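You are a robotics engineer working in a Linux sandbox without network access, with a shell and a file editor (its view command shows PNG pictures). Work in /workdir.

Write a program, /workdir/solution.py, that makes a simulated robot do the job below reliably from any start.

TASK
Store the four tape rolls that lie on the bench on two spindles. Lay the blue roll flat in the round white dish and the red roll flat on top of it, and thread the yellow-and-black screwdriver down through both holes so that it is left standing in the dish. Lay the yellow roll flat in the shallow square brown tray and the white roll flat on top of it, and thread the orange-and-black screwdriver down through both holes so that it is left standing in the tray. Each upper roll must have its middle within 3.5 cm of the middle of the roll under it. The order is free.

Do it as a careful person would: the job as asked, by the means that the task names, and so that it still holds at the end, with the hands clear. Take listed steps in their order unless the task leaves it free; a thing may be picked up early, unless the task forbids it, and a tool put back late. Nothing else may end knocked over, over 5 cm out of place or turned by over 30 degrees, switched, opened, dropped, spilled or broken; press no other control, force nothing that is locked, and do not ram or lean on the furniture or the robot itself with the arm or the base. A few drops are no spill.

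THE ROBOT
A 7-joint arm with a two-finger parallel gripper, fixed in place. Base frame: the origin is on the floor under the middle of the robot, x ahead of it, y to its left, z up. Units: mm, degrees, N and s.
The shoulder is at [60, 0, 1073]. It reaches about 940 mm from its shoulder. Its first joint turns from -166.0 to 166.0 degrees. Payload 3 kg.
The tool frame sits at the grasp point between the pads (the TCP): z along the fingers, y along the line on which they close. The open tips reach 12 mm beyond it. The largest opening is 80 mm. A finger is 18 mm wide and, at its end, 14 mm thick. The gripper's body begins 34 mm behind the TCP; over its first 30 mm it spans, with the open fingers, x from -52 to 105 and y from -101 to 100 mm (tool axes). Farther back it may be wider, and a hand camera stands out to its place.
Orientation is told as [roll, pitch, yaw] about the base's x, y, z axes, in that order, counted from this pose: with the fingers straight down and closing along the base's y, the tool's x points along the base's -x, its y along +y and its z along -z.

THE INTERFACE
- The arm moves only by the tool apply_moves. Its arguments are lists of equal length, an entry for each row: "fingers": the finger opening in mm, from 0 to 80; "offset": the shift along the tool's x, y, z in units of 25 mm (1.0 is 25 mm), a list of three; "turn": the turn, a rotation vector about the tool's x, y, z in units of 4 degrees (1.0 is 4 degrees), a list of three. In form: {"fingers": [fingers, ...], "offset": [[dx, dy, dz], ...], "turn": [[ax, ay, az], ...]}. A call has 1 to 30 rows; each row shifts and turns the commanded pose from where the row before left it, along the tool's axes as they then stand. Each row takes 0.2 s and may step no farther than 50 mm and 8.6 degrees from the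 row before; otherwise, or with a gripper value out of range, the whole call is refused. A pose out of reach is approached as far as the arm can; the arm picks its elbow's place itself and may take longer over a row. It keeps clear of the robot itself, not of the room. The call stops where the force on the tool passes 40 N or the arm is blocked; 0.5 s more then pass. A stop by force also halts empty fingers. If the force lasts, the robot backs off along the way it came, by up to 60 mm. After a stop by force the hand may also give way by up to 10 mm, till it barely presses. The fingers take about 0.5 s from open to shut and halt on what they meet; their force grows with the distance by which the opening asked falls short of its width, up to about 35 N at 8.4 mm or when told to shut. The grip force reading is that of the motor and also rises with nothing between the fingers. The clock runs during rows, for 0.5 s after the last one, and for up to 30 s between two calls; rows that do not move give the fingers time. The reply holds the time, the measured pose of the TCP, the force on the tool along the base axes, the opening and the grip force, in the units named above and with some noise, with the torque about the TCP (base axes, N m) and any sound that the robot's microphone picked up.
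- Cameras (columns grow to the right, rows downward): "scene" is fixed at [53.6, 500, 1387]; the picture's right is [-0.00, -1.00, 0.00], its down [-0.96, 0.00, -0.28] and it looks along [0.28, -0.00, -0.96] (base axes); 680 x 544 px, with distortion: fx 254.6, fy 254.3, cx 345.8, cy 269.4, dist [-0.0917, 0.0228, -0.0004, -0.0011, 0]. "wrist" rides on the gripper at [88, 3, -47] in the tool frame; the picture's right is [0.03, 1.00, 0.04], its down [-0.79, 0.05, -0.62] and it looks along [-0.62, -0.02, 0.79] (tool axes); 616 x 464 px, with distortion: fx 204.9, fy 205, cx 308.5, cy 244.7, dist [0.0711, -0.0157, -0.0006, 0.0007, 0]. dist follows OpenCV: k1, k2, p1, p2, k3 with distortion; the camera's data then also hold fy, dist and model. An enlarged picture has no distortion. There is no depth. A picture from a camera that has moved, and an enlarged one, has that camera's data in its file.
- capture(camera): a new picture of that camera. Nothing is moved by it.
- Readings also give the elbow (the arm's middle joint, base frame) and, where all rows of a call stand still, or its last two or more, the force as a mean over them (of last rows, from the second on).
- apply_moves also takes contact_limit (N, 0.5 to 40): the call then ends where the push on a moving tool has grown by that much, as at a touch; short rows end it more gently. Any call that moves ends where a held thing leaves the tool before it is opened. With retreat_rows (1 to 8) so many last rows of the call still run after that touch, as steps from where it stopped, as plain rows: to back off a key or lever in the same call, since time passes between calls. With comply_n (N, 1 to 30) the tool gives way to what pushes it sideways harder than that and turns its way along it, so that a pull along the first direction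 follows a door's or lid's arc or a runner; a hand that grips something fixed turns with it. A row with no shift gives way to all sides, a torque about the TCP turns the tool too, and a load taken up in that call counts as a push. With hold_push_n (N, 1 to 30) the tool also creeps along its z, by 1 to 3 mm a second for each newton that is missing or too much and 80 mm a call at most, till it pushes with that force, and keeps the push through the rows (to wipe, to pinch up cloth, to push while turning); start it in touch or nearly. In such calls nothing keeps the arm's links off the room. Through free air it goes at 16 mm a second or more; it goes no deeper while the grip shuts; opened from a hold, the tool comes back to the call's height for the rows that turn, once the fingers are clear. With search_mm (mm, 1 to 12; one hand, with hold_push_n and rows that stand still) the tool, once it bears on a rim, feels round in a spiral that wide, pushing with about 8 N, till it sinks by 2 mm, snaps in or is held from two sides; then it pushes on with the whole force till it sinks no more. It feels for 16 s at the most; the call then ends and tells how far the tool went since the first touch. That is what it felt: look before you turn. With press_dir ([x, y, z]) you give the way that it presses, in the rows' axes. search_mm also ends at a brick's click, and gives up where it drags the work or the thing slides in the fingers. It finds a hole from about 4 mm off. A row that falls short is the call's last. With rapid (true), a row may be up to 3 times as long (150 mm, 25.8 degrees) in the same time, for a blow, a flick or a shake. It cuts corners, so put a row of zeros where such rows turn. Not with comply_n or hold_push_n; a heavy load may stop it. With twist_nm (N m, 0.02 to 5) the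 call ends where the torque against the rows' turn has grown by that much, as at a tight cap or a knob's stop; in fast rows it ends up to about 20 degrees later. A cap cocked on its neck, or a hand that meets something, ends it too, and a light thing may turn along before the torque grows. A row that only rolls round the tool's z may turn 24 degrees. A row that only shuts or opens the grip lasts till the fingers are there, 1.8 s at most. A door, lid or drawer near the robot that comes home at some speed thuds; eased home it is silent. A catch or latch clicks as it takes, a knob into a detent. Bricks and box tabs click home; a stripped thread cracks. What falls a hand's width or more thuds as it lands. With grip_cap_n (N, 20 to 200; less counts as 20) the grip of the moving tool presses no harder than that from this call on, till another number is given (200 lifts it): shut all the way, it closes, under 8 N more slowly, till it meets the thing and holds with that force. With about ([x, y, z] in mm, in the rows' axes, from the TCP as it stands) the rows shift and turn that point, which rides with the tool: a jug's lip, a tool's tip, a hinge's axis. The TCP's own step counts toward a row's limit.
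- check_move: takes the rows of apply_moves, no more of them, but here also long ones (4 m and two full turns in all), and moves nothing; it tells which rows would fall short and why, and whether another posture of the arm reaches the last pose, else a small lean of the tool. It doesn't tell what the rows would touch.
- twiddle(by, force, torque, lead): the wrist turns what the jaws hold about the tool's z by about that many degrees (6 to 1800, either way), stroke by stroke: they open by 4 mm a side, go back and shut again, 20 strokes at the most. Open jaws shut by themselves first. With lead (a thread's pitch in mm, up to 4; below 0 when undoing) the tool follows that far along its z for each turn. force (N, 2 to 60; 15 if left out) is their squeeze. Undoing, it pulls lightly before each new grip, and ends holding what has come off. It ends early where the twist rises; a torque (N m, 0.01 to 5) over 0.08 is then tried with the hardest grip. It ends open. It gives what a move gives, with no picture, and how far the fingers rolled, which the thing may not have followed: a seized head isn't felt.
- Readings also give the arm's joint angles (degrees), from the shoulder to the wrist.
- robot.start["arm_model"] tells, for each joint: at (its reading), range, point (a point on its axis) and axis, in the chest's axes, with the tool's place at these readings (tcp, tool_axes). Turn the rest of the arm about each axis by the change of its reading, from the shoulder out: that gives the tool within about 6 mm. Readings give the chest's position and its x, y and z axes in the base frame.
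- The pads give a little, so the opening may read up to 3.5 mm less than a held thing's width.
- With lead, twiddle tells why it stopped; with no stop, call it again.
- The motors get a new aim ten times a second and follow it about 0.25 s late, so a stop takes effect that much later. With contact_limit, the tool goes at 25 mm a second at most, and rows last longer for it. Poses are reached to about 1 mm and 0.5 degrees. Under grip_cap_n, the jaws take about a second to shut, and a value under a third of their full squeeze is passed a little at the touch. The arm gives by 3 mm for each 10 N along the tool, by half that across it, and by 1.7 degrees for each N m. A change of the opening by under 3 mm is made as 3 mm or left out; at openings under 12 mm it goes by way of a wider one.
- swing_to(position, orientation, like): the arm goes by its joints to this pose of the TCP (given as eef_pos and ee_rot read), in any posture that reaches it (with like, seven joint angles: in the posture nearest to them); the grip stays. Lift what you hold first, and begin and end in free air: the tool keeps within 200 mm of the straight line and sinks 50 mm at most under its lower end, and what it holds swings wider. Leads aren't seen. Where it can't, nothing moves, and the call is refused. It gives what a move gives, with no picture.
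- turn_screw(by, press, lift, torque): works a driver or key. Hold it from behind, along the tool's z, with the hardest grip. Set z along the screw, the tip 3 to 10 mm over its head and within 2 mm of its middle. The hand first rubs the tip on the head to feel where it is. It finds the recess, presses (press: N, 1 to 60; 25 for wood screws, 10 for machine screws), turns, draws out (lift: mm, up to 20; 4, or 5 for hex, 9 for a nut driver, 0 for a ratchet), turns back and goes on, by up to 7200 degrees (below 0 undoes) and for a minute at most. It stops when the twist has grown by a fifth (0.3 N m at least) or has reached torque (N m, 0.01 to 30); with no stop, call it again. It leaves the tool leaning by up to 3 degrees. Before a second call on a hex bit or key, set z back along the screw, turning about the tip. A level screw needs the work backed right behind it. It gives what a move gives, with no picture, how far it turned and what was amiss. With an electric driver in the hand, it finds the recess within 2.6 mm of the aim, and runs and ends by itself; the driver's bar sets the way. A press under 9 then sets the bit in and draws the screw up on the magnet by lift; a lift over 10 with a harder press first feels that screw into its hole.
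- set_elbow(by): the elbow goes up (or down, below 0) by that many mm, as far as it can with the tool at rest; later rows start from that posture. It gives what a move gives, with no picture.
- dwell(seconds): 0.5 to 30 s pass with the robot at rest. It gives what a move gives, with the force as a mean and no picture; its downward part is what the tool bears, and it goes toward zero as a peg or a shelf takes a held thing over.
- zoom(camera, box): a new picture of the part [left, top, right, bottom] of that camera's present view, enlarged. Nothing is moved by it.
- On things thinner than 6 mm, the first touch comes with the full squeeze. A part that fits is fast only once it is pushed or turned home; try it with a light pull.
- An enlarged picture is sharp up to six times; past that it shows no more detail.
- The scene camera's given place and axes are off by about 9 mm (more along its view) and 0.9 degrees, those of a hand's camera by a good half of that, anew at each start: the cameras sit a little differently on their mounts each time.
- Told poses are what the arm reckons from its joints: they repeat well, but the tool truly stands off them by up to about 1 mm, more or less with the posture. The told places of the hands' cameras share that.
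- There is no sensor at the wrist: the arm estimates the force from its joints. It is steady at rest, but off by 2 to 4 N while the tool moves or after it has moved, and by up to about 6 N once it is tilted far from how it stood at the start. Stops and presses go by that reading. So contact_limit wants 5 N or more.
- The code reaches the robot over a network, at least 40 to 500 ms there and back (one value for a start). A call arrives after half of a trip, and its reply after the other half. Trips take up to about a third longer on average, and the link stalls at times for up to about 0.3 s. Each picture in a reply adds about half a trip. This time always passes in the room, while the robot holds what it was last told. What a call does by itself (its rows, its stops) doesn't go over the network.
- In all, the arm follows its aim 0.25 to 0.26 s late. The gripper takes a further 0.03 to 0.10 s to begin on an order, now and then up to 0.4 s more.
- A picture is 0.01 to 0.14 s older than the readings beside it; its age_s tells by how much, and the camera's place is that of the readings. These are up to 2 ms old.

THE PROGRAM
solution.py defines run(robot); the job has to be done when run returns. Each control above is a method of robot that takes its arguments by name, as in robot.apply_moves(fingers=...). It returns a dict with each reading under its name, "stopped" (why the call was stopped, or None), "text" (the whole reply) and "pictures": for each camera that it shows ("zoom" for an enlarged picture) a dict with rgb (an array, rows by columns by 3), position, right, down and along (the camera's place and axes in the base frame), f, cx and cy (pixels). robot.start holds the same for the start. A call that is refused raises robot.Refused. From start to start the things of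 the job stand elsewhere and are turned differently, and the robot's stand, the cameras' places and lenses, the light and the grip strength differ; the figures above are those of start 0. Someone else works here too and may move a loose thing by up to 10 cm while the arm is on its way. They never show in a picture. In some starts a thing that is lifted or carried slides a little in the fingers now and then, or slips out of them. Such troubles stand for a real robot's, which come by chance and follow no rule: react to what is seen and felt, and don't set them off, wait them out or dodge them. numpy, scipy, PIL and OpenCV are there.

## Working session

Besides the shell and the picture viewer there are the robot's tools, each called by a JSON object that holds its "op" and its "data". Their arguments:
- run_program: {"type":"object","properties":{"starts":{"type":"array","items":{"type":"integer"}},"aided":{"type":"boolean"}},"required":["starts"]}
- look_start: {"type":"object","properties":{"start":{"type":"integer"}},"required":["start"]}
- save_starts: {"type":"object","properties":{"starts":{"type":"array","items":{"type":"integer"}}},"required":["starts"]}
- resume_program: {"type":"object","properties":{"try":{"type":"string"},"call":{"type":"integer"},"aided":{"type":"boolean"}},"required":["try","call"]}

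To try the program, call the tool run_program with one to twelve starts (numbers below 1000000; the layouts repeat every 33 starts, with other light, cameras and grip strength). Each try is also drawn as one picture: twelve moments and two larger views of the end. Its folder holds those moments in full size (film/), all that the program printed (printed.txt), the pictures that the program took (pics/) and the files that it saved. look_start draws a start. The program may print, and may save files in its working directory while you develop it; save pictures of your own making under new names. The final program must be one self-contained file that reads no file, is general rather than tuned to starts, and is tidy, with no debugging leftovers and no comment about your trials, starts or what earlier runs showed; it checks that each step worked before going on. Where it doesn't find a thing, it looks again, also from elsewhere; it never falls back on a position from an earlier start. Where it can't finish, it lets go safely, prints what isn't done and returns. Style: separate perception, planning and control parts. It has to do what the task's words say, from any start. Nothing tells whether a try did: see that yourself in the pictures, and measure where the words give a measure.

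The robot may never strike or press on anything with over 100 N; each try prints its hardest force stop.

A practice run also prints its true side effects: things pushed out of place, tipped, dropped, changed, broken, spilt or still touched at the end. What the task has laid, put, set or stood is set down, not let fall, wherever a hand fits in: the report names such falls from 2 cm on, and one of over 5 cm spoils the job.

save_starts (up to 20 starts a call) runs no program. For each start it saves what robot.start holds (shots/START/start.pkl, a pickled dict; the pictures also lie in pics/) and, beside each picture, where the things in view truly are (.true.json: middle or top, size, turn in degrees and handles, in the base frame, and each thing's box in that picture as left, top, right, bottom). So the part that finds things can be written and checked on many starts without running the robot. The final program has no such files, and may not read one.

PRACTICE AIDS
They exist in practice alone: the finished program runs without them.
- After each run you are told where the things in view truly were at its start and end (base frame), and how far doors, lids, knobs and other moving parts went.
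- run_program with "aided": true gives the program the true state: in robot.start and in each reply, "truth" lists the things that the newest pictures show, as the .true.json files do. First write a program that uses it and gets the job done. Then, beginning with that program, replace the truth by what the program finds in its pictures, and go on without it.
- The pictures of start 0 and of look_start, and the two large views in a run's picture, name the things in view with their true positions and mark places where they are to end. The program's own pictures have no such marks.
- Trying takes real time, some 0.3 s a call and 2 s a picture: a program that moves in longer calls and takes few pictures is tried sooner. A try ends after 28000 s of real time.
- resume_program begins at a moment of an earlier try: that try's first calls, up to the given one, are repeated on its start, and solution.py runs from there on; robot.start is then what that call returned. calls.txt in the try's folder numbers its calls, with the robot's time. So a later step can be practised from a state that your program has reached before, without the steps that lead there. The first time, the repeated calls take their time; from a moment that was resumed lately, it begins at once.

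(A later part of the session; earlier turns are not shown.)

{"op": "run_program", "data": {"starts": [272,273,274,275,276,277,278,279,280,281,282,283]}}

```text
start 272: the program ran to its end; ended at 382 s after 180 calls; force stops 0; side effects: none; picture: runs/064_start272/film.png
truly, at the start (base frame, mm): parcel tape roll middle [593.0, 248.0, 844.0], turned -67.0 degrees; trinket dish middle [660.0, 409.0, 832.0], turned 52.0 degrees; parcel tape roll middle [801.0, 112.0, 844.0], turned -84.0 degrees; flat screwdriver middle [241.0, 683.0, 836.0], turned -145.0 degrees; trinket dish top [660.0, 409.0, 828.0], turned 52.0 degrees; parcel tape roll middle [281.0, 573.0, 844.0], turned 132.0 degrees; brown tray top [455.0, 481.0, 824.0], turned 47.0 degrees; parcel tape roll middle [813.0, 386.0, 844.0], turned -113.0 degrees; cross screwdriver middle [110.0, 798.0, 836.0], turned 46.0 degrees
truly, at the end (base frame, mm): parcel tape roll middle [660.0, 409.0, 868.0], turned 69.0 degrees; trinket dish middle [659.0, 409.0, 832.0], turned 52.0 degrees; parcel tape roll middle [661.0, 406.0, 916.0], turned -25.0 degrees; flat screwdriver middle [663.0, 385.0, 934.0], turned 110.0 degrees; parcel tape roll middle [455.0, 481.0, 848.0], turned 48.0 degrees; parcel tape roll middle [458.0, 480.0, 896.0], turned -153.0 degrees; cross screwdriver middle [488.0, 475.0, 927.0], turned 171.0 degrees; order carton left flap middle [665.0, 581.0, 979.0], turned to 118.1 degrees (shut 0.0, open 170.0); tray middle [455.0, 481.0, 835.0], turned 47.0 degrees; order carton front flap middle [795.0, 455.0, 984.0], turned to 114.8 degrees (shut 0.0, open 170.0)
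truly, parts that move: order carton left flap turns from 0 (shut) to 170 (open) degrees: 118.1 at the start, 118.1 to 118.1 on the way, 118.1 at the end; order carton front flap turns from 0 (shut) to 170 (open) degrees: 114.8 at the start, 114.8 to 114.8 on the way, 114.8 at the end; order carton back flap turns from 0 (shut) to 170 (open) degrees: 136.9 at the start, 136.9 to 136.9 on the way, 136.9 at the end; postal scale tare button slides from 0 (shut) to 3 (open) mm: -0 at the start, -0 to -0 on the way, -0 at the end; postal scale power switch turns from -10 (shut) to 10 (open) degrees: -10 at the start, -10 to -10 on the way, -10 at the end; barcode scanner power switch turns from -10 (shut) to 10 (open) degrees: -10 at the start, -10 to -10 on the way, -10 at the end; order carton right flap turns from 0 (shut) to 170 (open) degrees: 124.7 at the start, 124.7 to 124.7 on the way, 124.7 at the end
Setback: the white roll has slipped out of the fingers.
Both spindles are complete.

start 273: the program ran to its end; ended at 324 s after 161 calls; force stops 0; side effects: none; picture: runs/064_start273/film.png
truly, at the start (base frame, mm): parcel tape roll middle [613.0, 219.0, 851.0], turned -118.0 degrees; trinket dish middle [584.0, 364.0, 839.0], turned -121.0 degrees; parcel tape roll middle [783.0, 26.0, 851.0], turned -118.0 degrees; flat screwdriver middle [228.0, 668.0, 842.0], turned -126.0 degrees; trinket dish top [584.0, 364.0, 835.0], turned -121.0 degrees; parcel tape roll middle [253.0, 526.0, 851.0], turned -138.0 degrees; brown tray top [427.0, 450.0, 830.0], turned 104.0 degrees; parcel tape roll middle [713.0, 288.0, 851.0], turned -139.0 degrees; cross screwdriver middle [106.0, 824.0, 842.0], turned 162.0 degrees; tray middle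 [427.0, 450.0, 842.0], turned 104.0 degrees; earphones box middle [581.0, 551.0, 844.0], turned -81.0 degrees
truly, at the end (base frame, mm): parcel tape roll middle [583.0, 364.0, 875.0], turned -79.0 degrees; trinket dish middle [584.0, 364.0, 839.0], turned -120.0 degrees; parcel tape roll middle [584.0, 362.0, 923.0], turned -162.0 degrees; flat screwdriver middle [576.0, 342.0, 940.0], turned 90.0 degrees; parcel tape roll middle [426.0, 453.0, 855.0], turned -44.0 degrees; parcel tape roll middle [430.0, 453.0, 903.0], turned -173.0 degrees; cross screwdriver middle [460.0, 448.0, 933.0], turned 167.0 degrees; tray middle [427.0, 450.0, 842.0], turned 104.0 degrees; order carton front flap middle [752.0, 395.0, 964.0], turned to 163.3 degrees (shut 0.0, open 170.0); order carton left flap middle [689.0, 578.0, 985.0], turned to 116.3 degrees (shut 0.0, open 170.0)
truly, parts that move: order carton left flap turns from 0 (shut) to 170 (open) degrees: 116.3 at the start, 116.3 to 116.3 on the way, 116.3 at the end; order carton front flap turns from 0 (shut) to 170 (open) degrees: 163.3 at the start, 163.3 to 163.3 on the way, 163.3 at the end; postal scale tare button slides from 0 (shut) to 3 (open) mm: -0 at the start, -0 to -0 on the way, -0 at the end; postal scale power switch turns from -10 (shut) to 10 (open) degrees: -10 at the start, -10 to -10 on the way, -10 at the end; barcode scanner power switch turns from -10 (shut) to 10 (open) degrees: -10 at the start, -10 to -10 on the way, -10 at the end; order carton right flap turns from 0 (shut) to 170 (open) degrees: 135.4 at the start, 135.4 to 135.4 on the way, 135.4 at the end; order carton back flap turns from 0 (shut) to 170 (open) degrees: 154.3 at the start, 154.3 to 154.3 on the way, 154.3 at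 the end
Both spindles are complete.

start 274: the program ran to its end; ended at 375 s after 162 calls; force stops 0; side effects: none; picture: runs/064_start274/film.png
truly, at the start (base frame, mm): parcel tape roll middle [563.0, 235.0, 836.0], turned -139.0 degrees; trinket dish middle [590.0, 402.0, 824.0], turned -134.0 degrees; parcel tape roll middle [712.0, 143.0, 836.0], turned 108.0 degrees; flat screwdriver middle [203.0, 691.0, 828.0], turned -156.0 degrees; trinket dish top [590.0, 402.0, 820.0], turned -134.0 degrees; parcel tape roll middle [257.0, 566.0, 836.0], turned 43.0 degrees; brown tray top [417.0, 497.0, 816.0], turned -138.0 degrees; parcel tape roll middle [737.0, 350.0, 836.0], turned 51.0 degrees; cross screwdriver middle [147.0, 742.0, 828.0], turned -130.0 degrees; tray middle [417.0, 497.0, 827.0], turned -138.0 degrees
truly, at the end (base frame, mm): parcel tape roll middle [589.0, 402.0, 860.0], turned -104.0 degrees; trinket dish middle [591.0, 402.0, 824.0], turned -134.0 degrees; parcel tape roll middle [590.0, 400.0, 908.0], turned 154.0 degrees; flat screwdriver middle [606.0, 391.0, 927.0], turned 150.0 degrees; parcel tape roll middle [418.0, 497.0, 840.0], turned 62.0 degrees; brown tray top [417.0, 497.0, 816.0], turned -138.0 degrees; parcel tape roll middle [420.0, 495.0, 888.0], turned 77.0 degrees; cross screwdriver middle [451.0, 487.0, 919.0], turned 161.0 degrees; tray middle [417.0, 497.0, 827.0], turned -138.0 degrees; order carton front flap middle [761.0, 530.0, 971.0], turned to 126.7 degrees (shut 0.0, open 170.0)
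truly, parts that move: order carton front flap turns from 0 (shut) to 170 (open) degrees: 126.7 at the start, 126.7 to 126.7 on the way, 126.7 at the end; order carton right flap turns from 0 (shut) to 170 (open) degrees: 129.2 at the start, 129.2 to 129.2 on the way, 129.2 at the end; barcode scanner power switch turns from -10 (shut) to 10 (open) degrees: -10 at the start, -10 to -10 on the way, -10 at the end; postal scale tare button slides from 0 (shut) to 3 (open) mm: -0 at the start, -0 to -0 on the way, -0 at the end; postal scale power switch turns from -10 (shut) to 10 (open) degrees: -10 at the start, -10 to -10 on the way, -10 at the end; order carton back flap turns from 0 (shut) to 170 (open) degrees: 130 at the start, 130 to 130 on the way, 130 at the end; order carton left flap turns from 0 (shut) to 170 (open) degrees: 143.5 at the start, 143.5 to 143.5 on the way, 143.5 at the end
Both spindles are complete.

start 275: the program ran to its end; ended at 333 s after 161 calls; force stops 0; side effects: none; picture: runs/064_start275/film.png
truly, at the start (base frame, mm): parcel tape roll middle [610.0, 142.0, 842.0], turned 137.0 degrees; trinket dish middle [600.0, 363.0, 830.0], turned -35.0 degrees; parcel tape roll middle [772.0, 30.0, 842.0], turned -28.0 degrees; flat screwdriver middle [268.0, 682.0, 833.0], turned -153.0 degrees; trinket dish top [600.0, 363.0, 826.0], turned -35.0 degrees; parcel tape roll middle [298.0, 523.0, 842.0], turned -45.0 degrees; brown tray top [452.0, 451.0, 821.0], turned 25.0 degrees; parcel tape roll middle [748.0, 231.0, 842.0], turned -116.0 degrees; cross screwdriver middle [166.0, 778.0, 833.0], turned 154.0 degrees
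truly, at the end (base frame, mm): parcel tape roll middle [598.0, 363.0, 866.0], turned 172.0 degrees; trinket dish middle [600.0, 363.0, 830.0], turned -35.0 degrees; parcel tape roll middle [598.0, 362.0, 914.0], turned -33.0 degrees; flat screwdriver middle [611.0, 348.0, 933.0], turned 132.0 degrees; parcel tape roll middle [451.0, 452.0, 846.0], turned -45.0 degrees; brown tray top [452.0, 451.0, 821.0], turned 25.0 degrees; parcel tape roll middle [453.0, 451.0, 894.0], turned -62.0 degrees; cross screwdriver middle [484.0, 442.0, 924.0], turned 174.0 degrees; tray middle [452.0, 451.0, 833.0], turned 25.0 degrees
truly, parts that move: order carton front flap turns from 0 (shut) to 170 (open) degrees: 113.3 at the start, 113.3 to 113.3 on the way, 113.3 at the end; order carton right flap turns from 0 (shut) to 170 (open) degrees: 167.5 at the start, 167.5 to 167.5 on the way, 167.5 at the end; order carton left flap turns from 0 (shut) to 170 (open) degrees: 134.6 at the start, 134.6 to 134.6 on the way, 134.6 at the end; barcode scanner power switch turns from -10 (shut) to 10 (open) degrees: -10 at the start, -10 to -10 on the way, -10 at the end; postal scale tare button slides from 0 (shut) to 3 (open) mm: -0 at the start, -0 to -0 on the way, -0 at the end; postal scale power switch turns from -10 (shut) to 10 (open) degrees: -10 at the start, -10 to -10 on the way, -10 at the end
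Both spindles are complete.

start 276: the program ran to its end; ended at 338 s after 162 calls; force stops 0; side effects: none; picture: runs/064_start276/film.png
truly, at the start (base frame, mm): parcel tape roll middle [615.0, 208.0, 846.0], turned -155.0 degrees; trinket dish middle [644.0, 392.0, 834.0], turned -144.0 degrees; parcel tape roll middle [811.0, 39.0, 846.0], turned 82.0 degrees; flat screwdriver middle [293.0, 722.0, 838.0], turned -142.0 degrees; trinket dish top [644.0, 392.0, 830.0], turned -144.0 degrees; parcel tape roll middle [359.0, 601.0, 846.0], turned 159.0 degrees; brown tray top [506.0, 498.0, 826.0], turned 11.0 degrees; parcel tape roll middle [758.0, 289.0, 846.0], turned -125.0 degrees; cross screwdriver middle [213.0, 814.0, 838.0], turned 39.0 degrees; tray middle [506.0, 498.0, 837.0], turned 11.0 degrees; bike lamp box middle [545.0, 680.0, 845.0], turned -37.0 degrees
truly, at the end (base frame, mm): parcel tape roll middle [642.0, 392.0, 870.0], turned -106.0 degrees; trinket dish middle [645.0, 393.0, 834.0], turned -143.0 degrees; parcel tape roll middle [644.0, 392.0, 918.0], turned 35.0 degrees; flat screwdriver middle [663.0, 395.0, 937.0], turned -171.0 degrees; parcel tape roll middle [506.0, 499.0, 850.0], turned 75.0 degrees; brown tray top [506.0, 498.0, 826.0], turned 11.0 degrees; parcel tape roll middle [506.0, 497.0, 898.0], turned -128.0 degrees; cross screwdriver middle [532.0, 477.0, 929.0], turned 142.0 degrees; tray middle [506.0, 498.0, 837.0], turned 11.0 degrees
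truly, parts that move: order carton front flap turns from 0 (shut) to 170 (open) degrees: 145.3 at the start, 145.3 to 145.3 on the way, 145.3 at the end; order carton left flap turns from 0 (shut) to 170 (open) degrees: 151 at the start, 151 to 151 on the way, 151 at the end; barcode scanner power switch turns from -10 (shut) to 10 (open) degrees: -10 at the start, -10 to -10 on the way, -10 at the end; postal scale tare button slides from 0 (shut) to 3 (open) mm: -0 at the start, -0 to -0 on the way, -0 at the end; postal scale power switch turns from -10 (shut) to 10 (open) degrees: -10 at the start, -10 to -10 on the way, -10 at the end; order carton back flap turns from 0 (shut) to 170 (open) degrees: 137.2 at the start, 137.2 to 137.2 on the way, 137.2 at the end
Both spindles are complete.

start 277: the program ran to its end; ended at 294 s after 162 calls; force stops 0; side effects: none; picture: runs/064_start277/film.png
truly, at the start (base frame, mm): parcel tape roll middle [638.0, 261.0, 845.0], turned 9.0 degrees; trinket dish middle [566.0, 407.0, 833.0], turned -142.0 degrees; parcel tape roll middle [808.0, 115.0, 845.0], turned -93.0 degrees; flat screwdriver middle [203.0, 684.0, 837.0], turned -151.0 degrees; trinket dish top [566.0, 407.0, 829.0], turned -142.0 degrees; parcel tape roll middle [261.0, 574.0, 845.0], turned -117.0 degrees; brown tray top [429.0, 511.0, 825.0], turned -125.0 degrees; parcel tape roll middle [752.0, 385.0, 845.0], turned -63.0 degrees; cross screwdriver middle [63.0, 817.0, 837.0], turned 129.0 degrees
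truly, at the end (base frame, mm): parcel tape roll middle [566.0, 408.0, 869.0], turned 8.0 degrees; trinket dish middle [566.0, 407.0, 833.0], turned -141.0 degrees; parcel tape roll middle [568.0, 407.0, 917.0], turned -44.0 degrees; flat screwdriver middle [584.0, 397.0, 936.0], turned 151.0 degrees; parcel tape roll middle [429.0, 512.0, 849.0], turned -137.0 degrees; parcel tape roll middle [432.0, 509.0, 897.0], turned -62.0 degrees; cross screwdriver middle [459.0, 494.0, 928.0], turned 144.0 degrees; tray middle [429.0, 511.0, 836.0], turned -125.0 degrees
truly, parts that move: order carton front flap turns from 0 (shut) to 170 (open) degrees: 160.4 at the start, 160.4 to 160.4 on the way, 160.4 at the end; order carton right flap turns from 0 (shut) to 170 (open) degrees: 158 at the start, 158 to 158 on the way, 158 at the end; order carton left flap turns from 0 (shut) to 170 (open) degrees: 169.8 at the start, 169.8 to 169.8 on the way, 169.8 at the end; postal scale tare button slides from 0 (shut) to 3 (open) mm: -0 at the start, -0 to -0 on the way, -0 at the end; barcode scanner power switch turns from -10 (shut) to 10 (open) degrees: -10 at the start, -10 to -10 on the way, -10 at the end; postal scale power switch turns from -10 (shut) to 10 (open) degrees: -10 at the start, -10 to -10 on the way, -10 at the end
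Both spindles are complete.

start 278: the program ran to its end; ended at 397 s after 180 calls; force stops 0; side effects: none; picture: runs/064_start278/film.png
truly, at the start (base frame, mm): parcel tape roll middle [598.0, 282.0, 838.0], turned -135.0 degrees; trinket dish middle [559.0, 453.0, 826.0], turned 35.0 degrees; parcel tape roll middle [712.0, 210.0, 838.0], turned -45.0 degrees; flat screwdriver middle [179.0, 689.0, 830.0], turned -125.0 degrees; trinket dish top [559.0, 453.0, 822.0], turned 35.0 degrees; parcel tape roll middle [229.0, 588.0, 838.0], turned 139.0 degrees; brown tray top [403.0, 542.0, 818.0], turned -118.0 degrees; parcel tape roll middle [739.0, 399.0, 838.0], turned 79.0 degrees; cross screwdriver middle [15.0, 789.0, 830.0], turned -121.0 degrees; tray middle [403.0, 542.0, 829.0], turned -118.0 degrees; order carton front flap middle [690.0, 515.0, 954.0], turned to 160.5 degrees (shut 0.0, open 170.0)
truly, at the end (base frame, mm): parcel tape roll middle [556.0, 454.0, 862.0], turned -95.0 degrees; trinket dish middle [559.0, 454.0, 826.0], turned 35.0 degrees; parcel tape roll middle [558.0, 454.0, 910.0], turned -145.0 degrees; flat screwdriver middle [576.0, 460.0, 929.0], turned -159.0 degrees; trinket dish top [559.0, 454.0, 822.0], turned 35.0 degrees; parcel tape roll middle [403.0, 543.0, 842.0], turned 65.0 degrees; brown tray top [403.0, 542.0, 818.0], turned -118.0 degrees; parcel tape roll middle [404.0, 541.0, 890.0], turned 45.0 degrees; cross screwdriver middle [428.0, 522.0, 921.0], turned 142.0 degrees; order carton front flap middle [690.0, 515.0, 954.0], turned to 160.5 degrees (shut 0.0, open 170.0); tray middle [403.0, 542.0, 829.0], turned -118.0 degrees
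truly, parts that move: order carton front flap turns from 0 (shut) to 170 (open) degrees: 160.5 at the start, 160.5 to 160.5 on the way, 160.5 at the end; order carton left flap turns from 0 (shut) to 170 (open) degrees: 147.8 at the start, 147.8 to 147.8 on the way, 147.8 at the end; barcode scanner power switch turns from -10 (shut) to 10 (open) degrees: -10 at the start, -10 to -10 on the way, -10 at the end; order carton right flap turns from 0 (shut) to 170 (open) degrees: 166.2 at the start, 166.2 to 166.2 on the way, 166.2 at the end; postal scale tare button slides from 0 (shut) to 3 (open) mm: -0 at the start, -0 to -0 on the way, -0 at the end; postal scale power switch turns from -10 (shut) to 10 (open) degrees: -10 at the start, -10 to -10 on the way, -10 at the end; order carton back flap turns from 0 (shut) to 170 (open) degrees: 153.4 at the start, 153.4 to 153.4 on the way, 153.4 at the end
Both spindles are complete.

start 279: the program ran to its end; ended at 393 s after 168 calls; force stops 0; side effects: none; picture: runs/064_start279/film.png
truly, at the start (base frame, mm): parcel tape roll middle [548.0, 248.0, 839.0], turned 113.0 degrees; trinket dish middle [643.0, 364.0, 827.0], turned -6.0 degrees; parcel tape roll middle [675.0, 105.0, 839.0], turned 43.0 degrees; flat screwdriver middle [264.0, 667.0, 830.0], turned -139.0 degrees; trinket dish top [643.0, 364.0, 823.0], turned -6.0 degrees; parcel tape roll middle [344.0, 574.0, 839.0], turned -54.0 degrees; brown tray top [475.0, 488.0, 818.0], turned -151.0 degrees; parcel tape roll middle [772.0, 289.0, 839.0], turned 97.0 degrees; cross screwdriver middle [177.0, 766.0, 830.0], turned -158.0 degrees
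truly, at the end (base frame, mm): parcel tape roll middle [641.0, 364.0, 863.0], turned -163.0 degrees; trinket dish middle [643.0, 363.0, 827.0], turned -6.0 degrees; parcel tape roll middle [642.0, 363.0, 911.0], turned 98.0 degrees; flat screwdriver middle [661.0, 367.0, 929.0], turned -165.0 degrees; parcel tape roll middle [477.0, 485.0, 843.0], turned -98.0 degrees; parcel tape roll middle [479.0, 483.0, 891.0], turned 96.0 degrees; cross screwdriver middle [503.0, 463.0, 921.0], turned 144.0 degrees; order carton front flap middle [824.0, 383.0, 975.0], turned to 122.5 degrees (shut 0.0, open 170.0); tray middle [475.0, 488.0, 830.0], turned -151.0 degrees
truly, parts that move: order carton front flap turns from 0 (shut) to 170 (open) degrees: 122.5 at the start, 122.5 to 122.5 on the way, 122.5 at the end; order carton left flap turns from 0 (shut) to 170 (open) degrees: 165.1 at the start, 165.1 to 165.1 on the way, 165.1 at the end; order carton right flap turns from 0 (shut) to 170 (open) degrees: 123.6 at the start, 123.6 to 123.6 on the way, 123.6 at the end; barcode scanner power switch turns from -10 (shut) to 10 (open) degrees: -10 at the start, -10 to -10 on the way, -10 at the end; postal scale tare button slides from 0 (shut) to 3 (open) mm: -0 at the start, -0 to -0 on the way, -0 at the end; postal scale power switch turns from -10 (shut) to 10 (open) degrees: -10 at the start, -10 to -10 on the way, -10 at the end; order carton back flap turns from 0 (shut) to 170 (open) degrees: 124.1 at the start, 124.1 to 124.1 on the way, 124.1 at the end
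Setback: the red roll has slipped out of the fingers.
Both spindles are complete.

start 280: the program ran to its end; ended at 335 s after 179 calls; force stops 0; side effects: none; picture: runs/064_start280/film.png
truly, at the start (base frame, mm): parcel tape roll middle [582.0, 299.0, 836.0], turned -122.0 degrees; trinket dish middle [541.0, 474.0, 824.0], turned 48.0 degrees; parcel tape roll middle [756.0, 187.0, 836.0], turned -117.0 degrees; flat screwdriver middle [165.0, 692.0, 827.0], turned -126.0 degrees; trinket dish top [541.0, 474.0, 820.0], turned 48.0 degrees; parcel tape roll middle [214.0, 571.0, 836.0], turned -36.0 degrees; brown tray top [384.0, 538.0, 815.0], turned -128.0 degrees; parcel tape roll middle [693.0, 375.0, 836.0], turned -168.0 degrees; cross screwdriver middle [16.0, 746.0, 827.0], turned -174.0 degrees; tray middle [384.0, 538.0, 827.0], turned -128.0 degrees; order carton front flap middle [715.0, 506.0, 971.0], turned to 125.9 degrees (shut 0.0, open 170.0); order carton left flap middle [601.0, 672.0, 943.0], turned to 167.8 degrees (shut 0.0, open 170.0); earphones box middle [536.0, 642.0, 829.0], turned -23.0 degrees; bike lamp box middle [426.0, 732.0, 834.0], turned -24.0 degrees
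truly, at the end (base frame, mm): parcel tape roll middle [539.0, 476.0, 860.0], turned -93.0 degrees; trinket dish middle [541.0, 474.0, 824.0], turned 48.0 degrees; parcel tape roll middle [539.0, 473.0, 908.0], turned -29.0 degrees; flat screwdriver middle [536.0, 447.0, 924.0], turned 64.0 degrees; parcel tape roll middle [387.0, 536.0, 840.0], turned -123.0 degrees; parcel tape roll middle [388.0, 536.0, 888.0], turned -165.0 degrees; cross screwdriver middle [416.0, 520.0, 918.0], turned 155.0 degrees; tray middle [384.0, 539.0, 827.0], turned -128.0 degrees; order carton front flap middle [715.0, 506.0, 971.0], turned to 125.9 degrees (shut 0.0, open 170.0); order carton left flap middle [601.0, 672.0, 943.0], turned to 167.8 degrees (shut 0.0, open 170.0)
truly, parts that move: order carton front flap turns from 0 (shut) to 170 (open) degrees: 125.9 at the start, 125.9 to 125.9 on the way, 125.9 at the end; order carton left flap turns from 0 (shut) to 170 (open) degrees: 167.8 at the start, 167.8 to 167.8 on the way, 167.8 at the end; order carton right flap turns from 0 (shut) to 170 (open) degrees: 164.8 at the start, 164.8 to 164.8 on the way, 164.8 at the end; barcode scanner power switch turns from -10 (shut) to 10 (open) degrees: -10 at the start, -10 to -10 on the way, -10 at the end; postal scale tare button slides from 0 (shut) to 3 (open) mm: -0 at the start, -0 to -0 on the way, -0 at the end; postal scale power switch turns from -10 (shut) to 10 (open) degrees: -10 at the start, -10 to -10 on the way, -10 at the end; order carton back flap turns from 0 (shut) to 170 (open) degrees: 149.9 at the start, 149.9 to 149.9 on the way, 149.9 at the end
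Setback: the red roll has slipped out of the fingers.
Setback: the yellow screwdriver has slipped out of the fingers.
Both spindles are complete.

start 281: the program ran to its end; ended at 359 s after 187 calls; force stops 0; side effects: none; picture: runs/064_start281/film.png
truly, at the start (base frame, mm): parcel tape roll middle [609.0, 315.0, 843.0], turned 37.0 degrees; trinket dish middle [579.0, 501.0, 831.0], turned -124.0 degrees; parcel tape roll middle [781.0, 233.0, 843.0], turned 1.0 degrees; flat screwdriver middle [188.0, 757.0, 834.0], turned -137.0 degrees; trinket dish top [579.0, 501.0, 827.0], turned -124.0 degrees; parcel tape roll middle [206.0, 662.0, 843.0], turned -43.0 degrees; brown tray top [385.0, 556.0, 822.0], turned 50.0 degrees; parcel tape roll middle [738.0, 450.0, 843.0], turned -130.0 degrees; cross screwdriver middle [89.0, 864.0, 834.0], turned -173.0 degrees; tray middle [385.0, 556.0, 834.0], turned 50.0 degrees
truly, at the end (base frame, mm): parcel tape roll middle [576.0, 500.0, 867.0], turned 96.0 degrees; trinket dish middle [579.0, 501.0, 831.0], turned -124.0 degrees; parcel tape roll middle [576.0, 501.0, 915.0], turned 11.0 degrees; flat screwdriver middle [594.0, 492.0, 934.0], turned 159.0 degrees; parcel tape roll middle [385.0, 557.0, 847.0], turned -131.0 degrees; brown tray top [385.0, 556.0, 822.0], turned 50.0 degrees; parcel tape roll middle [388.0, 558.0, 895.0], turned -8.0 degrees; cross screwdriver middle [419.0, 558.0, 925.0], turned -179.0 degrees; tray middle [385.0, 556.0, 834.0], turned 50.0 degrees
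truly, parts that move: order carton left flap turns from 0 (shut) to 170 (open) degrees: 124.6 at the start, 124.6 to 124.6 on the way, 124.6 at the end; postal scale tare button slides from 0 (shut) to 3 (open) mm: -0 at the start, -0 to -0 on the way, -0 at the end; barcode scanner power switch turns from -10 (shut) to 10 (open) degrees: -10 at the start, -10 to -10 on the way, -10 at the end; postal scale power switch turns from -10 (shut) to 10 (open) degrees: -10 at the start, -10 to -10 on the way, -10 at the end; order carton front flap turns from 0 (shut) to 170 (open) degrees: 138.2 at the start, 138.2 to 138.2 on the way, 138.2 at the end; order carton back flap turns from 0 (shut) to 170 (open) degrees: 162.1 at the start, 162.1 to 162.1 on the way, 162.1 at the end; label printer print button slides from 0 (shut) to 3 (open) mm: -0 at the start, -0 to -0 on the way, -0 at the end
Both spindles are complete.

start 282: the program ran to its end; ended at 423 s after 175 calls; force stops 0; side effects: none; picture: runs/064_start282/film.png
truly, at the start (base frame, mm): 
truly, at the end (base frame, mm): parcel tape roll middle [681.0, 337.0, 858.0], turned 37.0 degrees; trinket dish middle [681.0, 337.0, 822.0], turned 56.0 degrees; parcel tape roll middle [681.0, 335.0, 906.0], turned 131.0 degrees; flat screwdriver middle [675.0, 313.0, 924.0], turned 91.0 degrees; parcel tape roll middle [536.0, 441.0, 838.0], turned -15.0 degrees; parcel tape roll middle [538.0, 439.0, 886.0], turned -175.0 degrees; cross screwdriver middle [562.0, 418.0, 916.0], turned 142.0 degrees; tray middle [536.0, 442.0, 825.0], turned -28.0 degrees; order carton left flap middle [768.0, 464.0, 946.0], turned to 160.6 degrees (shut 0.0, open 170.0)
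truly, parts that move: order carton left flap turns from 0 (shut) to 170 (open) degrees: 160.6 at the start, 160.6 to 160.6 on the way, 160.6 at the end; order carton front flap turns from 0 (shut) to 170 (open) degrees: 160.5 at the start, 160.5 to 160.5 on the way, 160.5 at the end; postal scale tare button slides from 0 (shut) to 3 (open) mm: -0 at the start, -0 to -0 on the way, -0 at the end; order carton back flap turns from 0 (shut) to 170 (open) degrees: 120.6 at the start, 120.6 to 120.6 on the way, 120.6 at the end; barcode scanner power switch turns from -10 (shut) to 10 (open) degrees: -10 at the start, -10 to -10 on the way, -10 at the end; postal scale power switch turns from -10 (shut) to 10 (open) degrees: -10 at the start, -10 to -10 on the way, -10 at the end; order carton right flap turns from 0 (shut) to 170 (open) degrees: 131.7 at the start, 131.7 to 131.7 on the way, 131.7 at the end
Both spindles are complete.

start 283: the program ran to its end; ended at 372 s after 170 calls; force stops 0; side effects: none; picture: runs/064_start283/film.png
truly, at the start (base frame, mm): parcel tape roll middle [664.0, 207.0, 835.0], turned 8.0 degrees; trinket dish middle [596.0, 384.0, 823.0], turned 6.0 degrees; parcel tape roll middle [720.0, 52.0, 835.0], turned -23.0 degrees; flat screwdriver middle [299.0, 694.0, 826.0], turned -136.0 degrees; trinket dish top [596.0, 384.0, 819.0], turned 6.0 degrees; parcel tape roll middle [375.0, 601.0, 835.0], turned 121.0 degrees; brown tray top [475.0, 490.0, 814.0], turned -134.0 degrees; parcel tape roll middle [819.0, 313.0, 835.0], turned 149.0 degrees; cross screwdriver middle [235.0, 858.0, 826.0], turned 133.0 degrees
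truly, at the end (base frame, mm): parcel tape roll middle [596.0, 387.0, 859.0], turned 63.0 degrees; trinket dish middle [597.0, 384.0, 823.0], turned 6.0 degrees; parcel tape roll middle [598.0, 383.0, 907.0], turned 51.0 degrees; flat screwdriver middle [613.0, 371.0, 925.0], turned 137.0 degrees; parcel tape roll middle [475.0, 491.0, 839.0], turned 66.0 degrees; parcel tape roll middle [479.0, 490.0, 887.0], turned 141.0 degrees; cross screwdriver middle [509.0, 490.0, 917.0], turned -177.0 degrees
truly, parts that move: order carton right flap turns from 0 (shut) to 170 (open) degrees: 117 at the start, 117 to 117 on the way, 117 at the end; postal scale tare button slides from 0 (shut) to 3 (open) mm: -0 at the start, -0 to -0 on the way, -0 at the end; postal scale power switch turns from -10 (shut) to 10 (open) degrees: -10 at the start, -10 to -10 on the way, -10 at the end; barcode scanner power switch turns from -10 (shut) to 10 (open) degrees: -10 at the start, -10 to -10 on the way, -10 at the end; order carton front flap turns from 0 (shut) to 170 (open) degrees: 137.4 at the start, 137.4 to 137.4 on the way, 137.4 at the end
Both spindles are complete.
```

```bash
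cd /workdir && cmp solution.py /tmp/solution_062.py && echo same && wc -l solution.py && python -m py_compile solution.py && echo compiles && ls runs | tail -5
```

```text
same
2036 solution.py
compiles
064_start279
064_start280
064_start281
064_start282
064_start283
```

View /workdir/runs/064_start280/film.png

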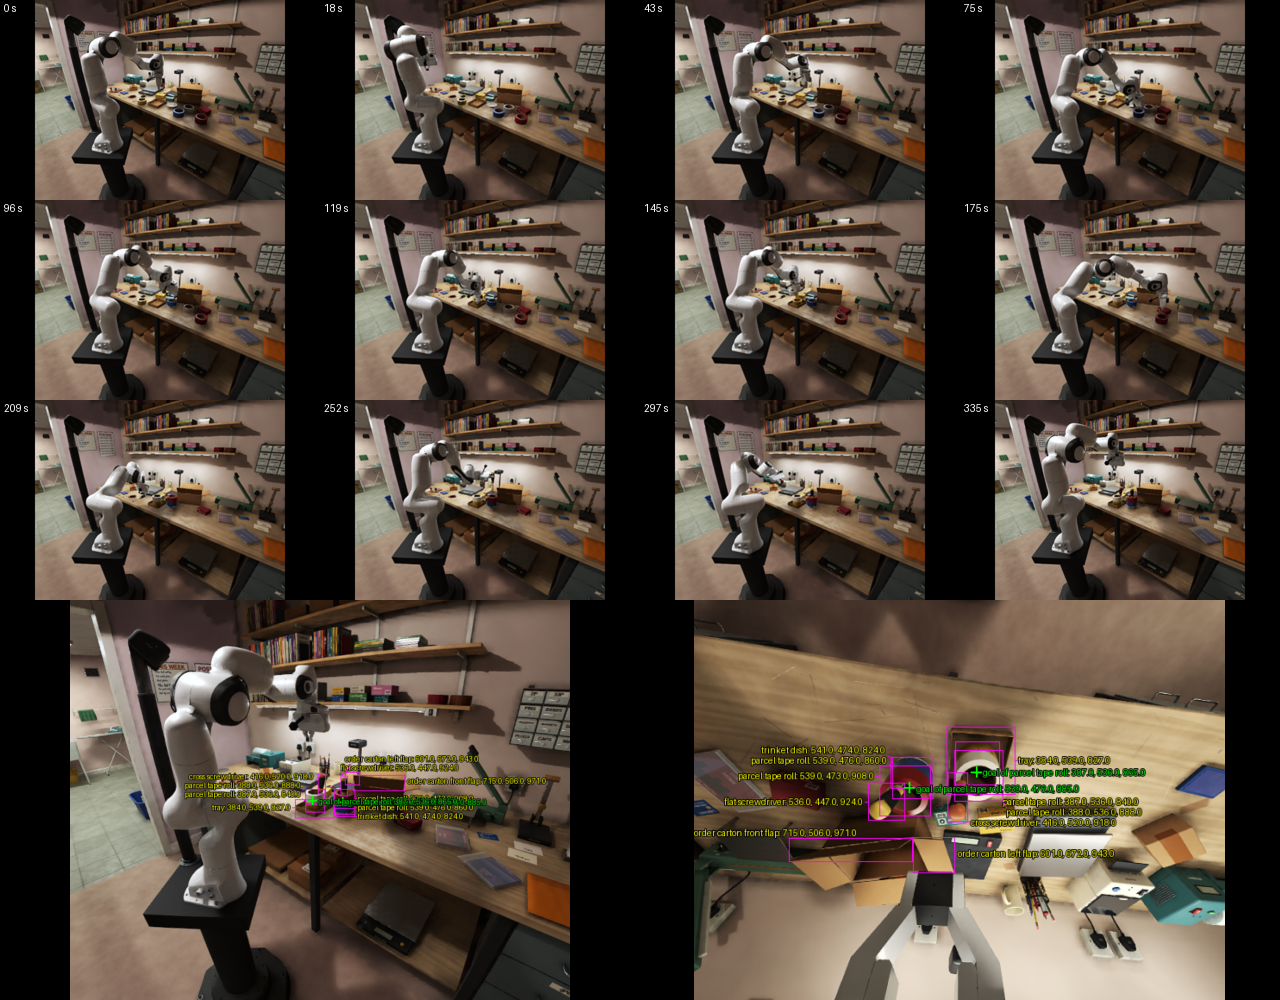

